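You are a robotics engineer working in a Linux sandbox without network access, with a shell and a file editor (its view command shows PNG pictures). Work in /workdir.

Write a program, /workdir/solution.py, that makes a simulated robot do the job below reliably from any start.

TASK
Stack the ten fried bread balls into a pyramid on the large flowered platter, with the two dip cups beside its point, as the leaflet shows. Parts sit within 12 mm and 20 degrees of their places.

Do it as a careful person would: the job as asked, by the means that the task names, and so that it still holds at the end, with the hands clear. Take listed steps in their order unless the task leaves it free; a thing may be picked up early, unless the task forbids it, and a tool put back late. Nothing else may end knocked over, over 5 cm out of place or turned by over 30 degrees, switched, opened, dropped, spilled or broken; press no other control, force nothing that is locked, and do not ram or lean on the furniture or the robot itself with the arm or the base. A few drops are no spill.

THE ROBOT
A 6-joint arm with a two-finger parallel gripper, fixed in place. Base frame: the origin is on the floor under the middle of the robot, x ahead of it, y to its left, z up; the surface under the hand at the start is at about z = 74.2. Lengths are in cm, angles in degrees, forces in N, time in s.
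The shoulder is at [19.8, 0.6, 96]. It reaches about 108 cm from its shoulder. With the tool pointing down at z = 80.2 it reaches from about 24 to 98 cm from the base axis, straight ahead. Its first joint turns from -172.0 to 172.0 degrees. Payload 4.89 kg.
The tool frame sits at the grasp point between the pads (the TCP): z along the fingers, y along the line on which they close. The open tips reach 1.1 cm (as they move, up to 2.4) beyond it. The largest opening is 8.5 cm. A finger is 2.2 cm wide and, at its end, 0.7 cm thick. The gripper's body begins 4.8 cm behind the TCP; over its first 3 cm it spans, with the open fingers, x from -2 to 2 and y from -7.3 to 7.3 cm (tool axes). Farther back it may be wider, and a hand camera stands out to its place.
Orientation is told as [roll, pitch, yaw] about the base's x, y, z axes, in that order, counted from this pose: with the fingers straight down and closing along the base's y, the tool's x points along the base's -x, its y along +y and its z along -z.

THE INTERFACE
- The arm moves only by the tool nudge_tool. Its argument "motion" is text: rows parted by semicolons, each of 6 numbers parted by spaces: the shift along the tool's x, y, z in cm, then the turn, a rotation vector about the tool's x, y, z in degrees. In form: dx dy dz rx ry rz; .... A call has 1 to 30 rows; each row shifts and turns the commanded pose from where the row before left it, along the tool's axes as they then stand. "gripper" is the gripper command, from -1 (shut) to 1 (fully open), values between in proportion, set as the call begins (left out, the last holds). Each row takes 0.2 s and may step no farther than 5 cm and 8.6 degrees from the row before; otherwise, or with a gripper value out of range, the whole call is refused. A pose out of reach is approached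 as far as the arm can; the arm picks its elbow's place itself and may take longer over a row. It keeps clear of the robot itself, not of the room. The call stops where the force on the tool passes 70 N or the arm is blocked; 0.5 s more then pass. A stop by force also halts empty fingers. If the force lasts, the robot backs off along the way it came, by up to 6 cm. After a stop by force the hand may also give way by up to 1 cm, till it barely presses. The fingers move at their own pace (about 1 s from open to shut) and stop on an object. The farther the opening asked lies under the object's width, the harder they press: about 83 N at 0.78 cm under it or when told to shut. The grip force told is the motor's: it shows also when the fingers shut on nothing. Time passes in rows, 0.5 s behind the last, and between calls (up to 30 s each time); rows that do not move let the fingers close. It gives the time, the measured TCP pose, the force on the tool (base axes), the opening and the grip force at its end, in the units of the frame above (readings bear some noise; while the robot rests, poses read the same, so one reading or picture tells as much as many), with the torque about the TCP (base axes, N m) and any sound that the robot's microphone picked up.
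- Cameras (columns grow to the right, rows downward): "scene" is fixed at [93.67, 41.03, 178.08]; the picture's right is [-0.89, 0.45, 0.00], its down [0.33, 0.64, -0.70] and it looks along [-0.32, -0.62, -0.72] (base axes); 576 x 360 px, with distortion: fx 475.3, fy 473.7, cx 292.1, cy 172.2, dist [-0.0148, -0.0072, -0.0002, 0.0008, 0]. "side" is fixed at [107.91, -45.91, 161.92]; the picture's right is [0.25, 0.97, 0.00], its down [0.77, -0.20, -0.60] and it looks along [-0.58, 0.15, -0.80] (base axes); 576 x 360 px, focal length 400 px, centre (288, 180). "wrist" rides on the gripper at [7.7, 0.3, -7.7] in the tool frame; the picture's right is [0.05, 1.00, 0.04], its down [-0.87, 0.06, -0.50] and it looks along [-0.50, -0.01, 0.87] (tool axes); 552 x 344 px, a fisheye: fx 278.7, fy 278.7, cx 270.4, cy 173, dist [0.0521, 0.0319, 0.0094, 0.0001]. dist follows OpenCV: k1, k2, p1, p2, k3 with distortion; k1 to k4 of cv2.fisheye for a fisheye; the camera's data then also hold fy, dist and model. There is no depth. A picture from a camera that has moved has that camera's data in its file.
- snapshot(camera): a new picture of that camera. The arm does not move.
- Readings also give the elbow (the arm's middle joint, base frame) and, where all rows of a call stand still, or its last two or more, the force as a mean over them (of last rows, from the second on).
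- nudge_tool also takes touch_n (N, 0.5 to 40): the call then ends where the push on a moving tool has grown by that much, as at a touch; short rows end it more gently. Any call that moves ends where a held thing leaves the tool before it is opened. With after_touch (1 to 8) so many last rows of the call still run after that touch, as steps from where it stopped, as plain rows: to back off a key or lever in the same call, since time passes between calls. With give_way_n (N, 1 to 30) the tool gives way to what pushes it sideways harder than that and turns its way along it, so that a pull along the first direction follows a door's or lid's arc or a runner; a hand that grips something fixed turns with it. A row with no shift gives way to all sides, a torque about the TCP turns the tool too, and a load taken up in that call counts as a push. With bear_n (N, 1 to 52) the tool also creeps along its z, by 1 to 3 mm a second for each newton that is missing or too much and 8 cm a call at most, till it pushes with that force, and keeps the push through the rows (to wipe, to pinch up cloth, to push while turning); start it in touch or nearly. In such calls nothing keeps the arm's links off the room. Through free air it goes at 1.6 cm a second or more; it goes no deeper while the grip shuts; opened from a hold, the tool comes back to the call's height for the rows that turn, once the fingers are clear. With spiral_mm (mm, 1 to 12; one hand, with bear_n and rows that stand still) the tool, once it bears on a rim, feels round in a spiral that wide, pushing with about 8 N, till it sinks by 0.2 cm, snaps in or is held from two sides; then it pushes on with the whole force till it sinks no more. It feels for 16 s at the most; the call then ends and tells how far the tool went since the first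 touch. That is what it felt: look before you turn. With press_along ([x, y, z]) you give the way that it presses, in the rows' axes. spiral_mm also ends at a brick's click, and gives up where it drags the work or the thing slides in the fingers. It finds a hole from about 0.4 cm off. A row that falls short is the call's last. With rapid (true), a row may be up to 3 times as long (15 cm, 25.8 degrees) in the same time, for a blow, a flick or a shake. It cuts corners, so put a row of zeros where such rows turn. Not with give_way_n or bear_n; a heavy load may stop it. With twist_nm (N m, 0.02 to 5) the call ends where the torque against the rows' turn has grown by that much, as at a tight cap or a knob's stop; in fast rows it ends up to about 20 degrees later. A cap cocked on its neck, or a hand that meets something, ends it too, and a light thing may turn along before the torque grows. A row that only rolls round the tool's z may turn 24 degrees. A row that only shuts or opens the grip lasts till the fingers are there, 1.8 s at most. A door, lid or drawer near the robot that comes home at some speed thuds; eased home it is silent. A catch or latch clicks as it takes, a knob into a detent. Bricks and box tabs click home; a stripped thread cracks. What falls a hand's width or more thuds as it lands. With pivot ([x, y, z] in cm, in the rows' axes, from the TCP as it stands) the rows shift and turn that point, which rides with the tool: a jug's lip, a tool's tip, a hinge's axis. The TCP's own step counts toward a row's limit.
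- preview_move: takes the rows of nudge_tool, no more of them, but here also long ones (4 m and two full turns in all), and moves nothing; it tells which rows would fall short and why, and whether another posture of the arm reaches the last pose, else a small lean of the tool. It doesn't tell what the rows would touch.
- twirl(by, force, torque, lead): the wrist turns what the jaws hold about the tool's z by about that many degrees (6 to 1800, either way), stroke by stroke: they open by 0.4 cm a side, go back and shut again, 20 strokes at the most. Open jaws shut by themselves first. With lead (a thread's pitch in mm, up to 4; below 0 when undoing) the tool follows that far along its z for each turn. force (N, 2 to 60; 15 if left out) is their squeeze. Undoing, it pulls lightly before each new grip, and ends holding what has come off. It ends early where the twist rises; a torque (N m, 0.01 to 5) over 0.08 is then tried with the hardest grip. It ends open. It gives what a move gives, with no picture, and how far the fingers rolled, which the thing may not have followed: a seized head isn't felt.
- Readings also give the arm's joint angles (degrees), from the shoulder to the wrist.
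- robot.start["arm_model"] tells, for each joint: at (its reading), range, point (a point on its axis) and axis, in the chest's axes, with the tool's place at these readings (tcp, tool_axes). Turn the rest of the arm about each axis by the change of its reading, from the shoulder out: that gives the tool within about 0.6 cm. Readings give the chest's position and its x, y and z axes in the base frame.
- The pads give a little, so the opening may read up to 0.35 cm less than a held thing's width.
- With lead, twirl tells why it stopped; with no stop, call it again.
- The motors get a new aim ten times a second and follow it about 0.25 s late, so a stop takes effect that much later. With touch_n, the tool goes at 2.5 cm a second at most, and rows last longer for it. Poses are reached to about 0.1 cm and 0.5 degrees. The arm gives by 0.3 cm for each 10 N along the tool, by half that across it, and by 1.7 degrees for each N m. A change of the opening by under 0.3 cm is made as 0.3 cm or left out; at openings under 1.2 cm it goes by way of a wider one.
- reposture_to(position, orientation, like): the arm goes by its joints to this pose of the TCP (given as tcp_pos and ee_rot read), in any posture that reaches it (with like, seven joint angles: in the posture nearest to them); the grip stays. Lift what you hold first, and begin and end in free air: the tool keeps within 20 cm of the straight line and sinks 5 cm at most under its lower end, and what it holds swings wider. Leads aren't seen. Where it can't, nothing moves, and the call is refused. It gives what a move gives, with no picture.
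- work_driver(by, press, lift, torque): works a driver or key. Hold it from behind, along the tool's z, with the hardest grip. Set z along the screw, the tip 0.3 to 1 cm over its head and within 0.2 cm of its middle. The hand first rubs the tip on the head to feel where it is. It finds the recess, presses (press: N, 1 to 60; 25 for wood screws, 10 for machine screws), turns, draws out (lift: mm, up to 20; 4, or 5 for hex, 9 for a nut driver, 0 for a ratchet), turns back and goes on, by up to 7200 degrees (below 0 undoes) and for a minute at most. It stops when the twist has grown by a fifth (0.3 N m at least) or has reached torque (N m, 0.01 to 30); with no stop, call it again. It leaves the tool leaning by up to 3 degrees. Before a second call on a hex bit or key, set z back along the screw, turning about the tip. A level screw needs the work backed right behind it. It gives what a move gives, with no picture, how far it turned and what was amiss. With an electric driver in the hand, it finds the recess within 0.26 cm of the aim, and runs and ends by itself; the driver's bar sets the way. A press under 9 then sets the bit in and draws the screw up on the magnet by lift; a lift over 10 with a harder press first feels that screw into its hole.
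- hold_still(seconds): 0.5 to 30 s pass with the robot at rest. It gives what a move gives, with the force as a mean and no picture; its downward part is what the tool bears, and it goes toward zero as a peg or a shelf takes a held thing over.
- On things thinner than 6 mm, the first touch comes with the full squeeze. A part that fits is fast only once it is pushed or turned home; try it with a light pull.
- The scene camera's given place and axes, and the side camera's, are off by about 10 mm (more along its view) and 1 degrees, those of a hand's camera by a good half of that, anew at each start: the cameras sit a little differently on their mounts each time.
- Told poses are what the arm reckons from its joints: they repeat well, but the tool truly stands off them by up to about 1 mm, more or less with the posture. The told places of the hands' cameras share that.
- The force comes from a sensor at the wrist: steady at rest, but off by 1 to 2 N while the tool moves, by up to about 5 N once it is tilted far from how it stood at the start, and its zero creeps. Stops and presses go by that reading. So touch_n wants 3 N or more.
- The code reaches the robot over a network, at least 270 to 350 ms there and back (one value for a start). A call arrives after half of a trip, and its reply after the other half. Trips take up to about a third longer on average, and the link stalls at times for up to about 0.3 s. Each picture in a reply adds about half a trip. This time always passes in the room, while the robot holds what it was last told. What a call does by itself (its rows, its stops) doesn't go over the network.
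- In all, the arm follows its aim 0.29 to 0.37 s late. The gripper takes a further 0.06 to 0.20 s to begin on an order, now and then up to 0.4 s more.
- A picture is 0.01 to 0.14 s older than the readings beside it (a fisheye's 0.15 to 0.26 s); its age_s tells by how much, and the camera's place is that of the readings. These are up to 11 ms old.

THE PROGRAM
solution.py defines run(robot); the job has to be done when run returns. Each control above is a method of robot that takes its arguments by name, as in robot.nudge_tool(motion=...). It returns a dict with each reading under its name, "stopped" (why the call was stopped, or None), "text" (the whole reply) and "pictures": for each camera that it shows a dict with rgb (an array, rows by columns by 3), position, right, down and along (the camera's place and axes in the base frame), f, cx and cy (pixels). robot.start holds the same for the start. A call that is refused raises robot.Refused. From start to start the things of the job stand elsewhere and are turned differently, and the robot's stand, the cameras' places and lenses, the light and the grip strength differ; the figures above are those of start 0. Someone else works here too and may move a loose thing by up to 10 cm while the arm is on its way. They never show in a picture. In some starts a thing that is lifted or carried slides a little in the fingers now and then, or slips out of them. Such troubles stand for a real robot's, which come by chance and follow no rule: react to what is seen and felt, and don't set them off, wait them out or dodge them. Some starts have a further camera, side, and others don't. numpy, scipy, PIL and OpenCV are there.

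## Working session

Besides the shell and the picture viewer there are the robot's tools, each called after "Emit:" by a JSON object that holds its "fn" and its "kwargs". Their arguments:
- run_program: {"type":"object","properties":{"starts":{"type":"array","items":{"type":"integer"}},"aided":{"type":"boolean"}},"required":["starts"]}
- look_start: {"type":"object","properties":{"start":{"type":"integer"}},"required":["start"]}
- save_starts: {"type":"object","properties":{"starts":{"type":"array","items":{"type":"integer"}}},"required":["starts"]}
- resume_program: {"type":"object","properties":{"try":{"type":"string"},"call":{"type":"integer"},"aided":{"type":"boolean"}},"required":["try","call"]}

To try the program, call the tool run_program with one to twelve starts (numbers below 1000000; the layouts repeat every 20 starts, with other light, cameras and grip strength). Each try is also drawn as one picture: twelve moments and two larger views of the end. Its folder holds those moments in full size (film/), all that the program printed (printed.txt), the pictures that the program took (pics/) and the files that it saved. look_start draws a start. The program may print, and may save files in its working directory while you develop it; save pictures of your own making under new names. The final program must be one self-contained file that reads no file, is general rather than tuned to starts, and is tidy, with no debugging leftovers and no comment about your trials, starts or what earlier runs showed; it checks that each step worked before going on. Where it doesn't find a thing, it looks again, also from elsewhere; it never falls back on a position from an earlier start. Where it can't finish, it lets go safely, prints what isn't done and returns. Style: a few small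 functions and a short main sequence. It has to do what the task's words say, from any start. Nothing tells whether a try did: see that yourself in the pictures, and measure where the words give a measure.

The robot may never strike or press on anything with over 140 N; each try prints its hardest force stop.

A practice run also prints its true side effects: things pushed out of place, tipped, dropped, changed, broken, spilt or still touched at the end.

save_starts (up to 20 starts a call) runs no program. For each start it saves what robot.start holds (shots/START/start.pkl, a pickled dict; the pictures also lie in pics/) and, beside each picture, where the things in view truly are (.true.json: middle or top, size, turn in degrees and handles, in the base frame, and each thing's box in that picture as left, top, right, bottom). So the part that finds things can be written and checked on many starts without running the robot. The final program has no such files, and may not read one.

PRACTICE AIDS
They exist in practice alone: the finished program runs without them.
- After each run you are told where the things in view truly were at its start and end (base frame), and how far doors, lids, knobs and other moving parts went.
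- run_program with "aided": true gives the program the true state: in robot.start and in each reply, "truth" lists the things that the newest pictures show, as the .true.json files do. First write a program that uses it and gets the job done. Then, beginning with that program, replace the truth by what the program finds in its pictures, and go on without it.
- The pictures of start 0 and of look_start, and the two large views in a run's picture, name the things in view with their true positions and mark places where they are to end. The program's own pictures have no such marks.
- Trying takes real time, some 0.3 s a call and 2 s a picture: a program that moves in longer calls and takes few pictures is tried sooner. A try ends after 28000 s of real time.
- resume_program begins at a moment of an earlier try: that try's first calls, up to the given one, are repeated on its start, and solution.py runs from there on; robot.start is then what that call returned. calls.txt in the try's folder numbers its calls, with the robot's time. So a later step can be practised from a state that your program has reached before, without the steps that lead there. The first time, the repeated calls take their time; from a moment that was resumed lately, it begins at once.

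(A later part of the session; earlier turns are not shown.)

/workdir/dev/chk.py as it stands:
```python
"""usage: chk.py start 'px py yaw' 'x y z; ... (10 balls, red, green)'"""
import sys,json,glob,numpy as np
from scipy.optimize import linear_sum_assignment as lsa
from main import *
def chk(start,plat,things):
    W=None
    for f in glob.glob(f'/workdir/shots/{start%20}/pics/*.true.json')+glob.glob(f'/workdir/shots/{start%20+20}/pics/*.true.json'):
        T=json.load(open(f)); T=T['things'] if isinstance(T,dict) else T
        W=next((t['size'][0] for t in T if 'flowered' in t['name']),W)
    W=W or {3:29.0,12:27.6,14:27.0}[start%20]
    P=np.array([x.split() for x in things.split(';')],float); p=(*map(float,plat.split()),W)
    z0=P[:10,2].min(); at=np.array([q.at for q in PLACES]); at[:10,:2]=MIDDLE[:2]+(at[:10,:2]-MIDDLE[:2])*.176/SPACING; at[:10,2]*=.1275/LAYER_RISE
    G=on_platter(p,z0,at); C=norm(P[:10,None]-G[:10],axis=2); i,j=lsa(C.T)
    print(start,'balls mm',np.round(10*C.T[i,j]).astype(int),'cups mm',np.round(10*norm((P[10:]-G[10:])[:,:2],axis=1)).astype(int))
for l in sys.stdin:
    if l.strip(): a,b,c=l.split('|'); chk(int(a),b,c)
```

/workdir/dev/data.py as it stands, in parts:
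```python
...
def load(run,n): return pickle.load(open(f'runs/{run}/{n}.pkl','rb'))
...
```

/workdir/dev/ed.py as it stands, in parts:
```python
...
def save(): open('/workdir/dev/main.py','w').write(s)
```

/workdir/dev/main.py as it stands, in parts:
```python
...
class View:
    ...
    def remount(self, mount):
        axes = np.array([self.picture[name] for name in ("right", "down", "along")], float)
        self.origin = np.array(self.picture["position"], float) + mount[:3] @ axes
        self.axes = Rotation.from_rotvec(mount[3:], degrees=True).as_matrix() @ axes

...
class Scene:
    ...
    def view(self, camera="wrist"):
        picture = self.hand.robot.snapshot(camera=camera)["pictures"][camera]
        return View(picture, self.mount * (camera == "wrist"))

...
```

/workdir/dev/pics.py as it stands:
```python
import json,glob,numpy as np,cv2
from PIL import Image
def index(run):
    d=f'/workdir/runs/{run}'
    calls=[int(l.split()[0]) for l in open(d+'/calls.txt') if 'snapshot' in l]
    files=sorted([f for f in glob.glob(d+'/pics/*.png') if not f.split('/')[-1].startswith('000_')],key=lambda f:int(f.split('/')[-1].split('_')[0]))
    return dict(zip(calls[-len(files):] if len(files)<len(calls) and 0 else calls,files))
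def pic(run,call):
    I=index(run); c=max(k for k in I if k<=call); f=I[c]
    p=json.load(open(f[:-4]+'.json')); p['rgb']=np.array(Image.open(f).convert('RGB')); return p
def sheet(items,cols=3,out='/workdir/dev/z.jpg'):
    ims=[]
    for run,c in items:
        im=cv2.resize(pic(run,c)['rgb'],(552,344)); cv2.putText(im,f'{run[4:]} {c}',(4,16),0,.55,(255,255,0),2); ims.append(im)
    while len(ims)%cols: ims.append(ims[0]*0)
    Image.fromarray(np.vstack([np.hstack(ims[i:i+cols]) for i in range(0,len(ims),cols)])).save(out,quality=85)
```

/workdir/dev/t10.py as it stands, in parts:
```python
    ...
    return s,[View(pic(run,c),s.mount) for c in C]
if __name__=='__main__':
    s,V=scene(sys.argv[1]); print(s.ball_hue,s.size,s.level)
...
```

View /workdir/dev/z.jpg

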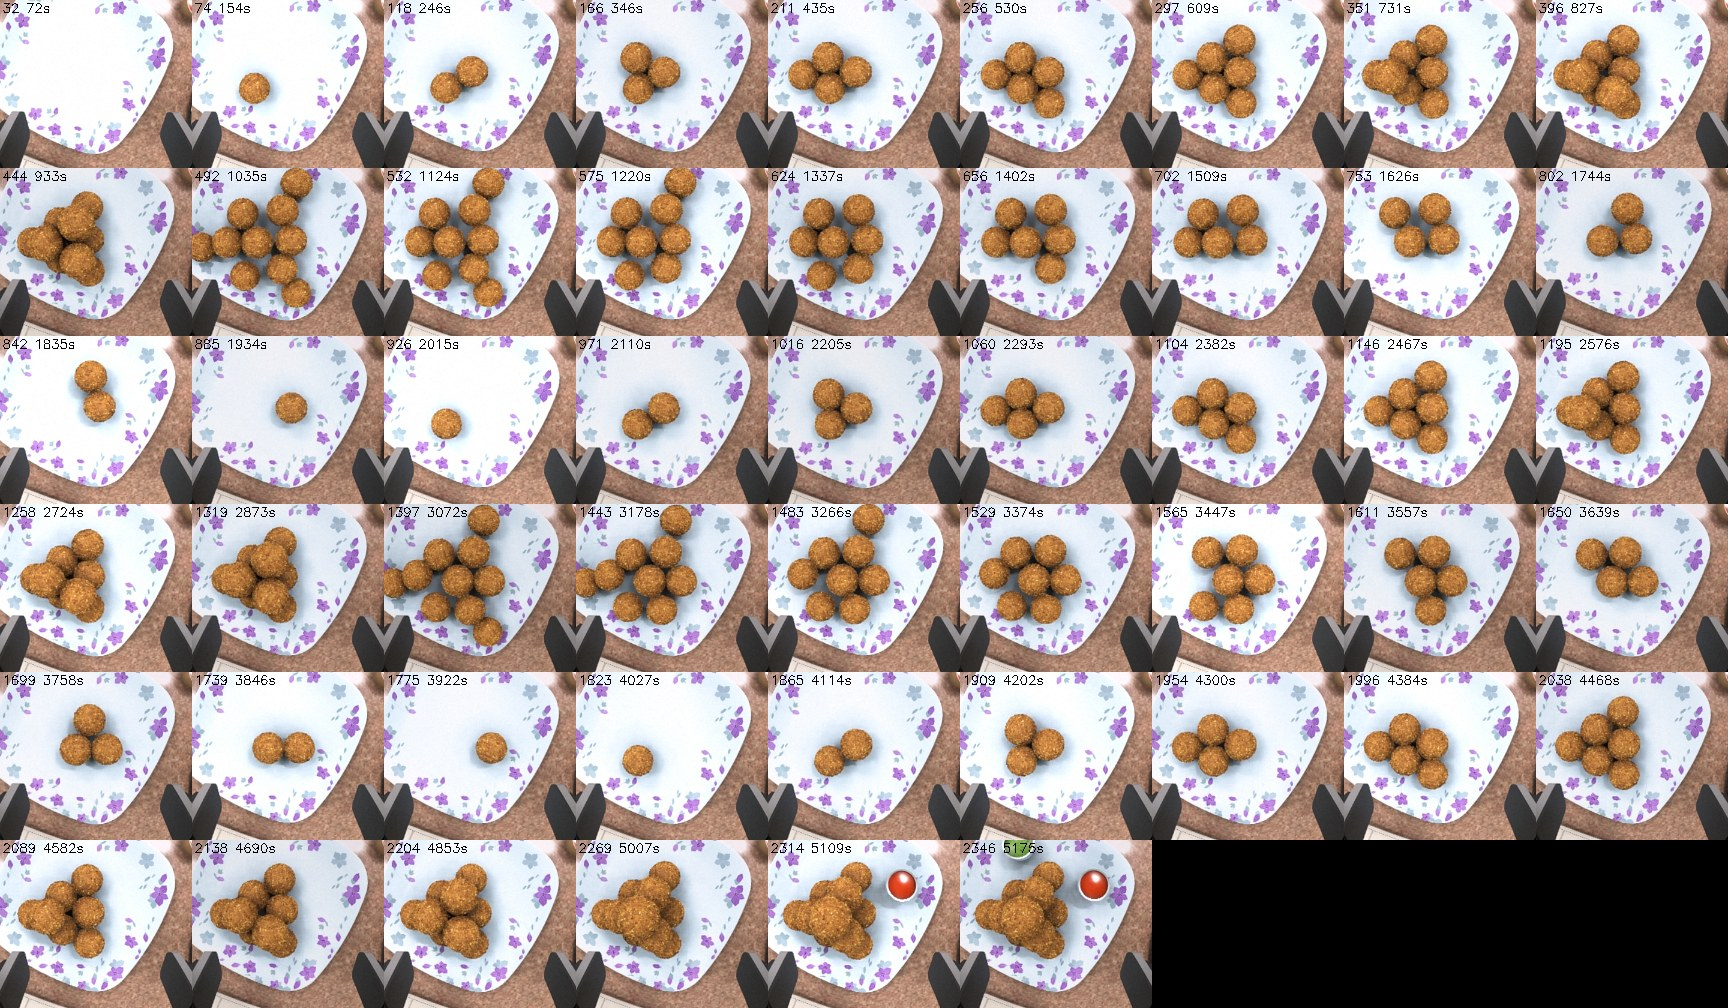

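Emit:
{"fn": "run_program", "kwargs": {"starts": [152,153,154,155,156,157,158,159,160,161,162,163]}}

```text
start 152: the program ran to its end; ended at 1256 s after 578 calls; force stops 0; side effects: none; picture: runs/071_start152/film.png
truly, at the start (base frame, cm): fried bread ball middle [32.9, -62.4, 75.8], turned -32.0 degrees; fried bread ball middle [80.1, -17.3, 75.8], turned -91.0 degrees; fried bread ball middle [41.2, -58.3, 75.8], turned -131.0 degrees; fried bread ball middle [87.4, -14.1, 75.8], turned 118.0 degrees; fried bread ball middle [41.3, -51.9, 75.8], turned -28.0 degrees; fried bread ball middle [88.8, -6.4, 75.8], turned -150.0 degrees; fried bread ball middle [36.6, -46.9, 75.8], turned 116.0 degrees; fried bread ball middle [79.4, -7.2, 75.8], turned 114.0 degrees; fried bread ball middle [29.1, -57.3, 75.8], turned -12.0 degrees; fried bread ball middle [75.6, -12.4, 75.8], turned 105.0 degrees; tomato sauce cup middle [68.4, -4.5, 74.8], turned -47.0 degrees; mint chutney cup middle [34.2, -35.6, 74.8], turned 72.0 degrees; steel draining plate middle [37.4, -55.1, 74.0], turned 55.0 degrees
truly, at the end (base frame, cm): fried bread ball middle [59.1, -39.7, 75.9], turned 48.0 degrees; fried bread ball middle [65.4, -35.8, 79.4], turned -69.0 degrees; fried bread ball middle [68.3, -36.3, 75.9], turned -109.0 degrees; fried bread ball middle [61.7, -32.7, 79.5], turned 80.0 degrees; fried bread ball middle [59.9, -34.8, 75.9], turned 12.0 degrees; fried bread ball middle [62.6, -35.4, 83.0], turned 170.0 degrees; fried bread ball middle [63.7, -38.0, 75.9], turned 78.0 degrees; fried bread ball middle [60.9, -37.5, 79.4], turned -163.0 degrees; fried bread ball middle [64.6, -33.1, 75.9], turned 70.0 degrees; fried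 bread ball middle [60.8, -30.1, 75.9], turned 113.0 degrees; tomato sauce cup middle [65.7, -25.5, 75.3], turned -136.0 degrees; mint chutney cup middle [54.1, -29.7, 75.3], turned 83.0 degrees; large flowered platter middle [61.9, -33.2, 74.2], turned -160.0 degrees; platter leaflet middle [76.3, -61.2, 87.2], turned -129.0 degrees; steel draining plate middle [37.4, -55.1, 74.0], turned 55.0 degrees; steel draining plate middle [83.5, -11.5, 74.0], turned 27.0 degrees
The pyramid and both cups are in place.

start 153: the program ran to its end; ended at 1313 s after 633 calls; force stops 0; side effects: none; picture: runs/071_start153/film.png
truly, at the start (base frame, cm): fried bread ball middle [37.9, -52.1, 77.5], turned 85.0 degrees; fried bread ball middle [77.4, 1.0, 77.5], turned -83.0 degrees; fried bread ball middle [45.1, -52.7, 77.5], turned -148.0 degrees; fried bread ball middle [82.5, 4.6, 77.5], turned 108.0 degrees; fried bread ball middle [48.5, -44.2, 77.5], turned -56.0 degrees; fried bread ball middle [77.1, 10.4, 77.5], turned -115.0 degrees; fried bread ball middle [42.9, -40.5, 77.5], turned -119.0 degrees; fried bread ball middle [71.0, 8.9, 77.5], turned -9.0 degrees; fried bread ball middle [35.7, -45.1, 77.5], turned -106.0 degrees; fried bread ball middle [69.3, 1.8, 77.5], turned -146.0 degrees; tomato sauce cup middle [34.7, -25.9, 76.4], turned -124.0 degrees; mint chutney cup middle [53.9, 2.2, 76.4], turned 147.0 degrees; large flowered platter middle [62.0, -17.7, 75.8], turned -131.0 degrees; steel draining plate middle [41.9, -47.2, 75.4], turned 41.0 degrees; platter leaflet middle [88.6, -37.9, 89.0], turned -136.0 degrees
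truly, at the end (base frame, cm): fried bread ball middle [60.9, -20.2, 77.6], turned 127.0 degrees; fried bread ball middle [66.7, -18.3, 81.4], turned -66.0 degrees; fried bread ball middle [59.4, -15.5, 77.6], turned -172.0 degrees; fried bread ball middle [63.9, -19.3, 85.3], turned 84.0 degrees; fried bread ball middle [62.8, -25.1, 77.6], turned -139.0 degrees; fried bread ball middle [61.7, -17.4, 81.4], turned -138.0 degrees; fried bread ball middle [64.5, -16.4, 77.6], turned 159.0 degrees; fried bread ball middle [63.3, -22.1, 81.3], turned -95.0 degrees; fried bread ball middle [66.2, -21.2, 77.6], turned -130.0 degrees; fried bread ball middle [69.5, -17.4, 77.6], turned -85.0 degrees; tomato sauce cup middle [61.7, -8.5, 76.9], turned 166.0 degrees; mint chutney cup middle [53.0, -18.6, 76.9], turned 174.0 degrees; large flowered platter middle [62.0, -17.7, 75.8], turned -131.0 degrees; platter leaflet middle [88.6, -37.9, 89.0], turned -136.0 degrees; steel draining plate middle [75.3, 6.2, 75.4], turned 60.0 degrees
Looking again: the ball has slid in the fingers
The pyramid and both cups are in place.

start 154: the program ran to its end; ended at 1386 s after 640 calls; force stops 0; side effects: none; picture: runs/071_start154/film.png
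truly, at the start (base frame, cm): fried bread ball middle [48.7, -45.4, 75.5], turned -54.0 degrees; fried bread ball middle [87.0, -7.0, 75.5], turned -79.0 degrees; fried bread ball middle [54.8, -43.9, 75.5], turned 137.0 degrees; fried bread ball middle [94.0, -7.6, 75.5], turned 179.0 degrees; fried bread ball middle [55.0, -38.0, 75.5], turned -8.0 degrees; fried bread ball middle [95.8, 0.6, 75.5], turned 96.0 degrees; fried bread ball middle [46.6, -35.3, 75.5], turned 129.0 degrees; fried bread ball middle [89.2, 5.4, 75.5], turned -165.0 degrees; fried bread ball middle [42.4, -41.1, 75.5], turned 100.0 degrees; fried bread ball middle [84.5, -0.7, 75.5], turned 176.0 degrees; tomato sauce cup middle [46.4, -23.5, 74.5], turned 107.0 degrees; mint chutney cup middle [72.0, 3.6, 74.5], turned -116.0 degrees
truly, at the end (base frame, cm): fried bread ball middle [74.3, -29.4, 75.7], turned -129.0 degrees; fried bread ball middle [74.8, -26.6, 79.0], turned -155.0 degrees; fried bread ball middle [80.1, -21.6, 75.7], turned 176.0 degrees; fried bread ball middle [72.7, -22.1, 79.2], turned 157.0 degrees; fried bread ball middle [72.4, -24.8, 75.7], turned 71.0 degrees; fried bread ball middle [75.1, -23.8, 82.6], turned 84.0 degrees; fried bread ball middle [77.5, -25.5, 75.7], turned 107.0 degrees; fried bread ball middle [77.6, -22.7, 79.1], turned -127.0 degrees; fried bread ball middle [75.3, -21.1, 75.7], turned 22.0 degrees; fried bread ball middle [70.6, -20.4, 75.7], turned 159.0 degrees; tomato sauce cup middle [72.2, -14.0, 75.0], turned 38.0 degrees; mint chutney cup middle [65.0, -23.8, 75.0], turned -85.0 degrees; large flowered platter middle [73.3, -22.4, 73.9], turned -127.0 degrees; platter leaflet middle [94.7, -45.5, 85.9], turned -125.0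 degrees; steel draining plate middle [89.9, -1.7, 73.7], turned 24.0 degrees; steel draining plate middle [49.1, -42.1, 73.7], turned 64.0 degrees
The pyramid and both cups are in place.

start 155: the program ran to its end; ended at 1639 s after 741 calls; force stops 0; side effects: none; picture: runs/071_start155/film.png
truly, at the start (base frame, cm): fried bread ball middle [38.1, -46.7, 77.0], turned -8.0 degrees; fried bread ball middle [89.4, -2.2, 77.0], turned 23.0 degrees; fried bread ball middle [44.8, -41.2, 77.0], turned -42.0 degrees; fried bread ball middle [93.7, 3.3, 77.0], turned 133.0 degrees; fried bread ball middle [43.9, -35.2, 77.0], turned -71.0 degrees; fried bread ball middle [88.7, 11.3, 77.0], turned 117.0 degrees; fried bread ball middle [34.4, -33.8, 77.0], turned -120.0 degrees; fried bread ball middle [81.3, 6.5, 77.0], turned 32.0 degrees; fried bread ball middle [32.7, -40.7, 77.0], turned 133.0 degrees; fried bread ball middle [82.4, 0.2, 77.0], turned -3.0 degrees; tomato sauce cup middle [63.4, 13.7, 76.0], turned 161.0 degrees; mint chutney cup middle [39.4, -17.3, 76.0], turned 120.0 degrees; large flowered platter middle [62.5, -19.3, 75.4], turned -142.0 degrees; steel draining plate middle [87.1, 3.0, 75.0], turned 57.0 degrees
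truly, at the end (base frame, cm): fried bread ball middle [70.1, -20.2, 77.2], turned 18.0 degrees; fried bread ball middle [67.0, -20.7, 80.8], turned 26.0 degrees; fried bread ball middle [61.8, -26.8, 77.2], turned 42.0 degrees; fried bread ball middle [62.0, -18.8, 80.8], turned 98.0 degrees; fried bread ball middle [60.8, -21.5, 77.2], turned -21.0 degrees; fried bread ball middle [64.0, -21.1, 84.4], turned 54.0 degrees; fried bread ball middle [65.9, -23.5, 77.2], turned -122.0 degrees; fried bread ball middle [60.1, -16.3, 77.2], turned 16.0 degrees; fried bread ball middle [65.1, -18.5, 77.2], turned -136.0 degrees; fried bread ball middle [62.8, -23.9, 80.8], turned 87.0 degrees; tomato sauce cup middle [63.8, -10.5, 76.5], turned 76.0 degrees; mint chutney cup middle [53.5, -18.5, 76.5], turned 138.0 degrees; large flowered platter middle [62.5, -19.3, 75.4], turned -142.0 degrees; platter leaflet middle [85.3, -43.5, 88.1], turned -128.0 degrees; steel draining plate middle [38.4, -40.6, 75.0], turned 64.0 degrees
Looking again: the ball has slid in the fingers
Looking again: no ball is to be seen
Looking again: no ball is to be seen
Looking again: the red cup has moved
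The pyramid and both cups are in place.

start 156: the program ran to its end; ended at 1402 s after 615 calls; force stops 0; side effects: none; picture: runs/071_start156/film.png
truly, at the start (base frame, cm): fried bread ball middle [28.1, -70.0, 76.8], turned 145.0 degrees; fried bread ball middle [73.7, -25.4, 76.8], turned 82.0 degrees; fried bread ball middle [34.0, -63.3, 76.8], turned -148.0 degrees; fried bread ball middle [80.1, -23.2, 76.8], turned -148.0 degrees; fried bread ball middle [30.9, -58.3, 76.8], turned 51.0 degrees; fried bread ball middle [80.0, -13.6, 76.8], turned -79.0 degrees; fried bread ball middle [23.8, -55.8, 76.8], turned -20.0 degrees; fried bread ball middle [72.9, -15.9, 76.8], turned -46.0 degrees; fried bread ball middle [22.0, -62.7, 76.8], turned -70.0 degrees; fried bread ball middle [69.5, -21.3, 76.8], turned -160.0 degrees; tomato sauce cup middle [53.1, -18.9, 75.8], turned 37.0 degrees; mint chutney cup middle [24.1, -39.5, 75.8], turned -89.0 degrees; steel draining plate middle [28.2, -62.1, 75.0], turned 71.0 degrees; large flowered platter middle [54.5, -38.6, 75.2], turned -153.0 degrees
truly, at the end (base frame, cm): fried bread ball middle [58.2, -40.6, 80.4], turned 179.0 degrees; fried bread ball middle [54.0, -42.7, 80.3], turned -8.0 degrees; fried bread ball middle [53.0, -35.7, 76.9], turned -173.0 degrees; fried bread ball middle [55.5, -40.5, 83.8], turned -172.0 degrees; fried bread ball middle [57.0, -38.3, 76.9], turned -32.0 degrees; fried bread ball middle [54.3, -38.1, 80.3], turned -104.0 degrees; fried bread ball middle [56.8, -42.9, 76.9], turned -37.0 degrees; fried bread ball middle [60.9, -40.8, 76.9], turned -10.0 degrees; fried bread ball middle [52.8, -40.3, 76.9], turned -34.0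 degrees; fried bread ball middle [52.6, -45.0, 76.9], turned 60.0 degrees; tomato sauce cup middle [57.1, -30.8, 76.3], turned -38.0 degrees; mint chutney cup middle [46.4, -36.2, 76.3], turned -68.0 degrees; large flowered platter middle [54.5, -38.6, 75.2], turned -153.0 degrees; platter leaflet middle [76.0, -58.2, 87.4], turned -147.0 degrees; steel draining plate middle [75.2, -19.5, 75.0], turned 36.0 degrees
Looking again: the ball has slid in the fingers
The pyramid and both cups are in place.

start 157: the program ran to its end; ended at 1440 s after 659 calls; force stops 0; side effects: none; picture: runs/071_start157/film.png
truly, at the start (base frame, cm): fried bread ball middle [40.8, -47.2, 76.5], turned 119.0 degrees; fried bread ball middle [88.8, -3.8, 76.5], turned 164.0 degrees; fried bread ball middle [48.8, -46.0, 76.5], turned -172.0 degrees; fried bread ball middle [96.5, 1.6, 76.5], turned 48.0 degrees; fried bread ball middle [49.4, -37.3, 76.5], turned 155.0 degrees; fried bread ball middle [90.7, 12.5, 76.5], turned -4.0 degrees; fried bread ball middle [42.7, -34.1, 76.5], turned 110.0 degrees; fried bread ball middle [83.2, 10.6, 76.5], turned 70.0 degrees; fried bread ball middle [34.5, -39.0, 76.5], turned -33.0 degrees; fried bread ball middle [82.4, -1.9, 76.5], turned -102.0 degrees; tomato sauce cup middle [31.9, -28.8, 75.4], turned 125.0 degrees; mint chutney cup middle [65.9, 15.8, 75.4], turned -99.0 degrees; large flowered platter middle [62.8, -15.4, 74.9], turned -119.0 degrees
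truly, at the end (base frame, cm): fried bread ball middle [64.9, -22.0, 76.5], turned 44.0 degrees; fried bread ball middle [66.9, -15.2, 79.7], turned -148.0 degrees; fried bread ball middle [69.2, -13.7, 76.5], turned -126.0 degrees; fried bread ball middle [64.6, -16.6, 83.1], turned 29.0 degrees; fried bread ball middle [62.3, -17.8, 76.5], turned -157.0 degrees; fried bread ball middle [62.3, -15.2, 79.8], turned -19.0 degrees; fried bread ball middle [64.5, -13.7, 76.5], turned 36.0 degrees; fried bread ball middle [64.7, -19.1, 79.7], turned -4.0 degrees; fried bread ball middle [67.1, -17.8, 76.5], turned -47.0 degrees; fried bread ball middle [60.0, -13.9, 76.5], turned -118.0 degrees; tomato sauce cup middle [60.8, -7.7, 75.9], turned 61.0 degrees; mint chutney cup middle [55.2, -17.8, 75.9], turned -63.0 degrees; large flowered platter middle [62.8, -15.4, 74.9], turned -119.0 degrees; platter leaflet middle [79.4, -38.7, 86.6], turned -129.0 degrees; steel draining plate middle [88.8, 4.1, 74.7], turned 59.0 degrees; steel draining plate middle [42.7, -42.1, 74.7], turned 44.0 degrees
The pyramid and both cups are in place.

start 158: the program ran to its end; ended at 1260 s after 570 calls; force stops 0; side effects: none; picture: runs/071_start158/film.png
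truly, at the start (base frame, cm): fried bread ball middle [21.1, -65.9, 75.7], turned 170.0 degrees; fried bread ball middle [80.9, -25.0, 75.7], turned 156.0 degrees; fried bread ball middle [33.6, -65.9, 75.7], turned 130.0 degrees; fried bread ball middle [86.9, -25.5, 75.7], turned 36.0 degrees; fried bread ball middle [31.3, -58.8, 75.7], turned -165.0 degrees; fried bread ball middle [90.5, -16.5, 75.7], turned 62.0 degrees; fried bread ball middle [28.0, -51.7, 75.7], turned 60.0 degrees; fried bread ball middle [83.9, -16.3, 75.7], turned 61.0 degrees; fried bread ball middle [21.5, -59.0, 75.7], turned 39.0 degrees; fried bread ball middle [77.6, -18.6, 75.7], turned -128.0 degrees; tomato sauce cup middle [51.6, -13.8, 74.7], turned 22.0 degrees; mint chutney cup middle [24.5, -33.4, 74.7], turned 114.0 degrees; steel draining plate middle [27.1, -60.1, 73.8], turned 39.0 degrees
truly, at the end (base frame, cm): fried bread ball middle [52.8, -42.4, 75.8], turned 103.0 degrees; fried bread ball middle [53.6, -39.6, 79.3], turned 94.0 degrees; fried bread ball middle [59.7, -35.4, 75.8], turned -177.0 degrees; fried bread ball middle [52.1, -34.9, 79.4], turned 32.0 degrees; fried bread ball middle [51.4, -37.7, 75.8], turned -112.0 degrees; fried bread ball middle [54.3, -36.9, 82.9], turned 54.0 degrees; fried bread ball middle [56.3, -38.9, 75.8], turned 52.0 degrees; fried bread ball middle [56.9, -36.1, 79.3], turned 113.0 degrees; fried bread ball middle [54.9, -34.1, 75.8], turned -20.0 degrees; fried bread ball middle [50.1, -32.9, 75.8], turned -145.0 degrees; tomato sauce cup middle [52.6, -26.5, 75.2], turned -37.0 degrees; mint chutney cup middle [43.8, -35.7, 75.2], turned 157.0 degrees; large flowered platter middle [52.6, -35.2, 74.0], turned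 -134.0 degrees; platter leaflet middle [75.2, -59.2, 85.8], turned -146.0 degrees
Looking again: the red cup has moved
The pyramid and both cups are in place.

start 159: the program ran to its end; ended at 1332 s after 654 calls; force stops 0; side effects: none; picture: runs/071_start159/film.png
truly, at the start (base frame, cm): fried bread ball middle [54.3, -58.5, 77.3], turned -90.0 degrees; fried bread ball middle [95.6, -7.9, 77.3], turned 57.0 degrees; fried bread ball middle [61.6, -54.9, 77.3], turned -1.0 degrees; fried bread ball middle [99.2, 1.8, 77.3], turned 77.0 degrees; fried bread ball middle [62.8, -47.8, 77.3], turned -89.0 degrees; fried bread ball middle [92.0, 3.2, 77.3], turned -155.0 degrees; fried bread ball middle [58.5, -43.4, 77.3], turned 170.0 degrees; fried bread ball middle [86.0, -0.4, 77.3], turned -100.0 degrees; fried bread ball middle [52.7, -48.9, 77.3], turned 17.0 degrees; fried bread ball middle [89.0, -5.8, 77.3], turned 103.0 degrees; tomato sauce cup middle [41.9, -28.9, 76.2], turned -26.0 degrees; mint chutney cup middle [73.1, 1.7, 76.2], turned -50.0 degrees; steel draining plate middle [57.9, -51.0, 75.3], turned 48.0 degrees; large flowered platter middle [70.3, -21.7, 75.6], turned -116.0 degrees
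truly, at the end (base frame, cm): fried bread ball middle [72.8, -28.7, 77.5], turned -156.0 degrees; fried bread ball middle [69.8, -21.5, 81.2], turned 55.0 degrees; fried bread ball middle [77.5, -19.4, 77.5], turned 53.0 degrees; fried bread ball middle [72.5, -22.7, 84.9], turned 71.0 degrees; fried bread ball middle [70.0, -24.4, 77.5], turned -11.0 degrees; fried bread ball middle [75.0, -21.1, 81.2], turned -100.0 degrees; fried bread ball middle [72.2, -19.8, 77.5], turned 102.0 degrees; fried bread ball middle [67.2, -20.2, 77.5], turned -24.0 degrees; fried bread ball middle [75.1, -24.0, 77.5], turned 10.0 degrees; fried bread ball middle [72.6, -25.7, 81.2], turned 32.0 degrees; tomato sauce cup middle [67.5, -13.0, 76.8], turned -84.0 degrees; mint chutney cup middle [61.8, -24.9, 76.8], turned -8.0 degrees; large flowered platter middle [70.3, -21.7, 75.6], turned -116.0 degrees; platter leaflet middle [96.7, -31.9, 87.0], turned -124.0 degrees; steel draining plate middle [58.0, -50.9, 75.3], turned 48.0 degrees; steel draining plate middle [92.0, -1.0, 75.3], turned 75.0 degrees
The pyramid and both cups are in place.

start 160: the program ran to its end; ended at 1278 s after 600 calls; force stops 0; side effects: none; picture: runs/071_start160/film.png
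truly, at the start (base frame, cm): fried bread ball middle [21.6, -69.4, 76.7], turned -47.0 degrees; fried bread ball middle [79.8, -28.5, 76.7], turned -14.0 degrees; fried bread ball middle [31.1, -70.2, 76.7], turned -89.0 degrees; fried bread ball middle [84.8, -22.7, 76.7], turned -7.0 degrees; fried bread ball middle [35.8, -61.9, 76.7], turned 168.0 degrees; fried bread ball middle [79.0, -14.2, 76.7], turned -71.0 degrees; fried bread ball middle [29.8, -57.8, 76.7], turned -63.0 degrees; fried bread ball middle [70.1, -18.8, 76.7], turned 21.0 degrees; fried bread ball middle [24.2, -62.3, 76.7], turned -80.0 degrees; fried bread ball middle [71.5, -27.0, 76.7], turned 34.0 degrees; tomato sauce cup middle [58.6, -16.9, 75.6], turned 107.0 degrees; mint chutney cup middle [24.1, -44.0, 75.6], turned 115.0 degrees; large flowered platter middle [50.2, -43.3, 75.1], turned 163.0 degrees
truly, at the end (base frame, cm): fried bread ball middle [51.3, -40.3, 76.7], turned -106.0 degrees; fried bread ball middle [50.5, -42.8, 80.2], turned -79.0 degrees; fried bread ball middle [51.4, -47.3, 80.2], turned -91.0 degrees; fried bread ball middle [49.4, -45.3, 83.6], turned -73.0 degrees; fried bread ball middle [44.2, -46.6, 76.7], turned -139.0 degrees; fried bread ball middle [46.9, -46.0, 80.1], turned -18.0 degrees; fried bread ball middle [48.8, -48.1, 76.7], turned -140.0 degrees; fried bread ball middle [47.8, -43.3, 76.7], turned 17.0 degrees; fried bread ball middle [52.2, -44.8, 76.7], turned -23.0 degrees; fried bread ball middle [53.2, -49.4, 76.7], turned 31.0 degrees; tomato sauce cup middle [57.7, -39.6, 76.1], turned -6.0 degrees; mint chutney cup middle [46.3, -36.1, 76.1], turned 103.0 degrees; large flowered platter middle [50.3, -43.3, 75.1],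 turned 163.0 degrees; platter leaflet middle [71.9, -64.9, 87.4], turned -154.0 degrees; steel draining plate middle [29.4, -65.0, 74.9], turned 24.0 degrees
The pyramid and both cups are in place.

start 161: the program ran to its end; ended at 1283 s after 580 calls; force stops 0; side effects: none; picture: runs/071_start161/film.png
truly, at the start (base frame, cm): fried bread ball middle [40.9, -42.9, 76.1], turned -135.0 degrees; fried bread ball middle [72.0, 18.1, 76.1], turned -158.0 degrees; fried bread ball middle [48.4, -40.5, 76.1], turned 159.0 degrees; fried bread ball middle [78.2, 19.3, 76.1], turned 65.0 degrees; fried bread ball middle [46.5, -31.4, 76.1], turned 77.0 degrees; fried bread ball middle [74.0, 27.3, 76.1], turned -33.0 degrees; fried bread ball middle [41.4, -29.2, 76.1], turned -31.0 degrees; fried bread ball middle [67.5, 27.0, 76.1], turned -156.0 degrees; fried bread ball middle [37.0, -36.0, 76.1], turned -93.0 degrees; fried bread ball middle [65.7, 19.4, 76.1], turned -34.0 degrees; tomato sauce cup middle [30.0, -21.1, 75.1], turned -136.0 degrees; mint chutney cup middle [50.9, 11.3, 75.1], turned 43.0 degrees; large flowered platter middle [57.9, -7.1, 74.5], turned -109.0 degrees; platter leaflet middle [82.5, -27.2, 86.4], turned -115.0 degrees; steel draining plate middle [42.0, -36.6, 74.4], turned 52.0 degrees; steel draining plate middle [72.0, 22.8, 74.4], turned 45.0 degrees
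truly, at the end (base frame, cm): fried bread ball middle [61.0, -12.9, 76.2], turned 155.0 degrees; fried bread ball middle [61.8, -6.0, 79.4], turned -110.0 degrees; fried bread ball middle [63.9, -4.2, 76.2], turned -152.0 degrees; fried bread ball middle [60.0, -7.7, 82.7], turned 55.0 degrees; fried bread ball middle [57.9, -9.4, 76.2], turned 127.0 degrees; fried bread ball middle [57.5, -6.9, 79.5], turned -44.0 degrees; fried bread ball middle [62.4, -8.5, 76.2], turned -43.0 degrees; fried bread ball middle [60.3, -10.3, 79.4], turned 134.0 degrees; fried bread ball middle [59.3, -5.1, 76.2], turned -164.0 degrees; fried bread ball middle [55.1, -6.1, 76.2], turned -46.0 degrees; tomato sauce cup middle [54.5, 0.2, 75.6], turned 163.0 degrees; mint chutney cup middle [50.9, -10.7, 75.6], turned 82.0 degrees; large flowered platter middle [57.9, -7.1, 74.5], turned -109.0 degrees; platter leaflet middle [82.5, -27.2, 86.4], turned -115.0 degrees; steel draining plate middle [42.0, -36.6, 74.4], turned 52.0 degrees
The pyramid and both cups are in place.

start 162: the program ran to its end; ended at 7241 s after 3250 calls; force stops 0; side effects: none; picture: runs/071_start162/film.png
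truly, at the start (base frame, cm): fried bread ball middle [15.0, -61.5, 77.1], turned 31.0 degrees; fried bread ball middle [70.4, -31.6, 77.1], turned 20.0 degrees; fried bread ball middle [27.0, -62.6, 77.1], turned -23.0 degrees; fried bread ball middle [77.6, -29.4, 77.1], turned -161.0 degrees; fried bread ball middle [30.0, -56.1, 77.1], turned -36.0 degrees; fried bread ball middle [75.4, -22.6, 77.1], turned 15.0 degrees; fried bread ball middle [23.0, -52.0, 77.1], turned 141.0 degrees; fried bread ball middle [69.1, -17.8, 77.1], turned 176.0 degrees; fried bread ball middle [17.6, -54.5, 77.1], turned -150.0 degrees; fried bread ball middle [65.8, -26.6, 77.1], turned 101.0 degrees; tomato sauce cup middle [56.4, -15.9, 76.1], turned 178.0 degrees; mint chutney cup middle [20.3, -35.0, 76.1], turned 37.0 degrees; large flowered platter middle [45.6, -42.0, 75.5], turned -150.0 degrees; platter leaflet middle [70.0, -61.4, 88.8], turned -151.0 degrees; steel draining plate middle [21.7, -57.6, 75.2], turned 31.0 degrees; steel draining plate middle [71.6, -25.4, 75.2], turned 41.0 degrees
truly, at the end (base frame, cm): fried bread ball middle [18.0, -53.9, 77.1], turned 33.0 degrees; fried bread ball middle [43.5, -38.7, 77.2], turned 58.0 degrees; fried bread ball middle [27.0, -62.5, 77.1], turned 160.0 degrees; fried bread ball middle [70.4, -31.6, 77.3], turned -131.0 degrees; fried bread ball middle [15.0, -61.4, 77.1], turned 30.0 degrees; fried bread ball middle [29.7, -55.7, 77.1], turned 71.0 degrees; fried bread ball middle [69.0, -17.8, 77.1], turned 23.0 degrees; fried bread ball middle [77.4, -29.5, 77.0], turned -163.0 degrees; fried bread ball middle [65.8, -26.5, 77.1], turned -147.0 degrees; fried bread ball middle [23.1, -51.9, 77.1],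 turned -69.0 degrees; tomato sauce cup middle [56.4, -15.9, 76.1], turned 178.0 degrees; mint chutney cup middle [20.3, -35.0, 76.1], turned 37.0 degrees; steel draining plate middle [71.6, -25.5, 75.2], turned 41.0 degrees; large flowered platter middle [45.6, -42.0, 75.5], turned -150.0 degrees
Looking again: stopped in row 5: the force on the tool changed by as much as was asked; the commanded pose now lies on the row's line, as far along as the tool got
Looking again: stopped in row 5: the force on the tool changed by as much as was asked; the commanded pose now lies on the row's line, as far along as the tool got
Looking again: stopped in row 5: the force on the tool changed by as much as was asked; the commanded pose now lies on the row's line, as far along as the tool got
Looking again: stopped in row 5: the force on the tool changed by as much as was asked; the commanded pose now lies on the row's line, as far along as the tool got
Looking again: the ball has slid in the fingers
Not done. Not in place: ball, ball, ball, ball, ball, ball, ball, ball, ball, ball, red cup, green cup

start 163: the program ran to its end; ended at 1230 s after 597 calls; force stops 0; side effects: none; picture: runs/071_start163/film.png
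truly, at the start (base frame, cm): fried bread ball middle [12.2, -57.4, 75.8], turned -59.0 degrees; fried bread ball middle [74.0, -22.2, 75.8], turned 161.0 degrees; fried bread ball middle [24.1, -59.2, 75.8], turned -10.0 degrees; fried bread ball middle [83.2, -20.4, 75.8], turned 162.0 degrees; fried bread ball middle [27.6, -51.5, 75.8], turned 134.0 degrees; fried bread ball middle [83.6, -12.8, 75.8], turned -14.0 degrees; fried bread ball middle [21.6, -45.8, 75.8], turned 159.0 degrees; fried bread ball middle [76.1, -13.5, 75.8], turned -108.0 degrees; fried bread ball middle [14.1, -47.8, 75.8], turned -166.0 degrees; fried bread ball middle [69.9, -17.2, 75.8], turned 9.0 degrees; tomato sauce cup middle [35.5, -21.9, 74.7], turned 148.0 degrees; mint chutney cup middle [58.1, -8.3, 74.7], turned 107.0 degrees; large flowered platter middle [50.0, -35.9, 74.1], turned -114.0 degrees; steel draining plate middle [19.8, -53.8, 73.7], turned 24.0 degrees; platter leaflet middle [67.3, -59.8, 87.0], turned -143.0 degrees
truly, at the end (base frame, cm): fried bread ball middle [52.7, -42.9, 75.9], turned -104.0 degrees; fried bread ball middle [54.7, -35.0, 79.7], turned -124.0 degrees; fried bread ball middle [57.2, -33.3, 75.9], turned 66.0 degrees; fried bread ball middle [52.2, -36.8, 83.4], turned 179.0 degrees; fried bread ball middle [49.7, -38.6, 75.9], turned -150.0 degrees; fried bread ball middle [49.4, -35.6, 79.8], turned 3.0 degrees; fried bread ball middle [54.9, -38.0, 75.9], turned 176.0 degrees; fried bread ball middle [52.4, -39.9, 79.7], turned -151.0 degrees; fried bread ball middle [51.8, -34.0, 75.9], turned 150.0 degrees; fried bread ball middle [46.8, -34.5, 75.9], turned 12.0 degrees; tomato sauce cup middle [46.8, -27.3, 75.3],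 turned 114.0 degrees; mint chutney cup middle [41.5, -39.4, 75.3], turned 172.0 degrees; large flowered platter middle [50.0, -35.9, 74.1], turned -114.0 degrees; platter leaflet middle [67.3, -59.8, 87.0], turned -143.0 degrees
The pyramid and both cups are in place.
```

```bash
cd /workdir/dev && cp main.py main_v8.py
cat > ins.py <<'E'
import sys
from pics import *
def inspections(run):
    L=[l.split() for l in open(f'/workdir/runs/{run}/calls.txt') if l[0].isdigit()]
    k=[(int(l[0]),float(l[1]),l[3]) for l in L]; ins=[]; I=index(run)
    for i in range(len(k)-2):
        if k[i][2]=='snapshot' and k[i+2][2]=='snapshot':
            a=json.load(open(I[k[i][0]][:-4]+'.json')); b=json.load(open(I[k[i+2][0]][:-4]+'.json'))
            if abs(np.linalg.norm(np.subtract(a['position'],b['position']))-5)<.4: ins.append(k[i])
    return ins
if __name__=='__main__':
    run=sys.argv[1]; ims=[]
    for c,t,_ in inspections(run):
        im=pic(run,c)['rgb'][20:300,130:450]; im=cv2.resize(im,(176,154)); cv2.putText(im,f'{c}',(2,12),0,.42,(0,0,0),1); ims.append(im)
    cols=10
    while len(ims)%cols: ims.append(ims[0]*0)
    Image.fromarray(np.vstack([np.hstack(ims[i:i+cols]) for i in range(0,len(ims),cols)])).save('z.jpg',quality=88)
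E
python3 ins.py 071_start162
python3 chk.py <<'E'
152|61.9 -33.2 -160|59.1 -39.7 75.9;65.4 -35.8 79.4;68.3 -36.3 75.9;61.7 -32.7 79.5;59.9 -34.8 75.9;62.6 -35.4 83.0;63.7 -38.0 75.9;60.9 -37.5 79.4;64.6 -33.1 75.9;60.8 -30.1 75.9;65.7 -25.5 0;54.1 -29.7 0
153|62.0 -17.7 -131|60.9 -20.2 77.6;66.7 -18.3 81.4;59.4 -15.5 77.6;63.9 -19.3 85.3;62.8 -25.1 77.6;61.7 -17.4 81.4;64.5 -16.4 77.6;63.3 -22.1 81.3;66.2 -21.2 77.6;69.5 -17.4 77.6;61.7 -8.5 0;53.0 -18.6 0
154|73.3 -22.4 -127|74.3 -29.4 75.7;74.8 -26.6 79.0;80.1 -21.6 75.7;72.7 -22.1 79.2;72.4 -24.8 75.7;75.1 -23.8 82.6;77.5 -25.5 75.7;77.6 -22.7 79.1;75.3 -21.1 75.7;70.6 -20.4 75.7;72.2 -14.0 0;65.0 -23.8 0
155|62.5 -19.3 -142|70.1 -20.2 77.2;67.0 -20.7 80.8;61.8 -26.8 77.2;62.0 -18.8 80.8;60.8 -21.5 77.2;64.0 -21.1 84.4;65.9 -23.5 77.2;60.1 -16.3 77.2;65.1 -18.5 77.2;62.8 -23.9 80.8;63.8 -10.5 0;53.5 -18.5 0
156|54.5 -38.6 -153|58.2 -40.6 80.4;54.0 -42.7 80.3;53.0 -35.7 76.9;55.5 -40.5 83.8;57.0 -38.3 76.9;54.3 -38.1 80.3;56.8 -42.9 76.9;60.9 -40.8 76.9;52.8 -40.3 76.9;52.6 -45.0 76.9;57.1 -30.8 0;46.4 -36.2 0
157|62.8 -15.4 -119|64.9 -22.0 76.5;66.9 -15.2 79.7;69.2 -13.7 76.5;64.6 -16.6 83.1;62.3 -17.8 76.5;62.3 -15.2 79.8;64.5 -13.7 76.5;64.7 -19.1 79.7;67.1 -17.8 76.5;60.0 -13.9 76.5;60.8 -7.7 0;55.2 -17.8 0
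158|52.6 -35.2 -134|52.8 -42.4 75.8;53.6 -39.6 79.3;59.7 -35.4 75.8;52.1 -34.9 79.4;51.4 -37.7 75.8;54.3 -36.9 82.9;56.3 -38.9 75.8;56.9 -36.1 79.3;54.9 -34.1 75.8;50.1 -32.9 75.8;52.6 -26.5 0;43.8 -35.7 0
159|70.3 -21.7 -116|72.8 -28.7 77.5;69.8 -21.5 81.2;77.5 -19.4 77.5;72.5 -22.7 84.9;70.0 -24.4 77.5;75.0 -21.1 81.2;72.2 -19.8 77.5;67.2 -20.2 77.5;75.1 -24.0 77.5;72.6 -25.7 81.2;67.5 -13.0 0;61.8 -24.9 0
160|50.3 -43.3 163|51.3 -40.3 76.7;50.5 -42.8 80.2;51.4 -47.3 80.2;49.4 -45.3 83.6;44.2 -46.6 76.7;46.9 -46.0 80.1;48.8 -48.1 76.7;47.8 -43.3 76.7;52.2 -44.8 76.7;53.2 -49.4 76.7;57.7 -39.6 0;46.3 -36.1 0
161|57.9 -7.1 -109|61.0 -12.9 76.2;61.8 -6.0 79.4;63.9 -4.2 76.2;60.0 -7.7 82.7;57.9 -9.4 76.2;57.5 -6.9 79.5;62.4 -8.5 76.2;60.3 -10.3 79.4;59.3 -5.1 76.2;55.1 -6.1 76.2;54.5 0.2 0;50.9 -10.7 0
163|50.0 -35.9 -114|52.7 -42.9 75.9;54.7 -35.0 79.7;57.2 -33.3 75.9;52.2 -36.8 83.4;49.7 -38.6 75.9;49.4 -35.6 79.8;54.9 -38.0 75.9;52.4 -39.9 79.7;51.8 -34.0 75.9;46.8 -34.5 75.9;46.8 -27.3 0;41.5 -39.4 0
E
```

```text
152 balls mm [1 1 0 1 1 1 1 0 1 1] cups mm [1 2]
153 balls mm [2 2 1 2 2 1 1 2 2 3] cups mm [2 1]
154 balls mm [3 1 1 3 0 1 2 1 2 1] cups mm [1 1]
155 balls mm [2 1 3 3 5 4 1 2 1 1] cups mm [1 1]
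156 balls mm [1 1 1 1 1 1 1 2 1 2] cups mm [1 2]
157 balls mm [3 1 1 5 2 1 1 2 1 2] cups mm [1 1]
158 balls mm [2 1 2 2 2 1 2 1 2 2] cups mm [0 2]
159 balls mm [1 0 1 1 3 1 1 2 1 1] cups mm [1 1]
160 balls mm [2 1 1 3 2 1 2 2 2 3] cups mm [1 1]
161 balls mm [2 2 0 2 3 1 0 1 1 2] cups mm [1 1]
163 balls mm [1 1 1 2 3 1 2 2 2 1] cups mm [1 1]
```

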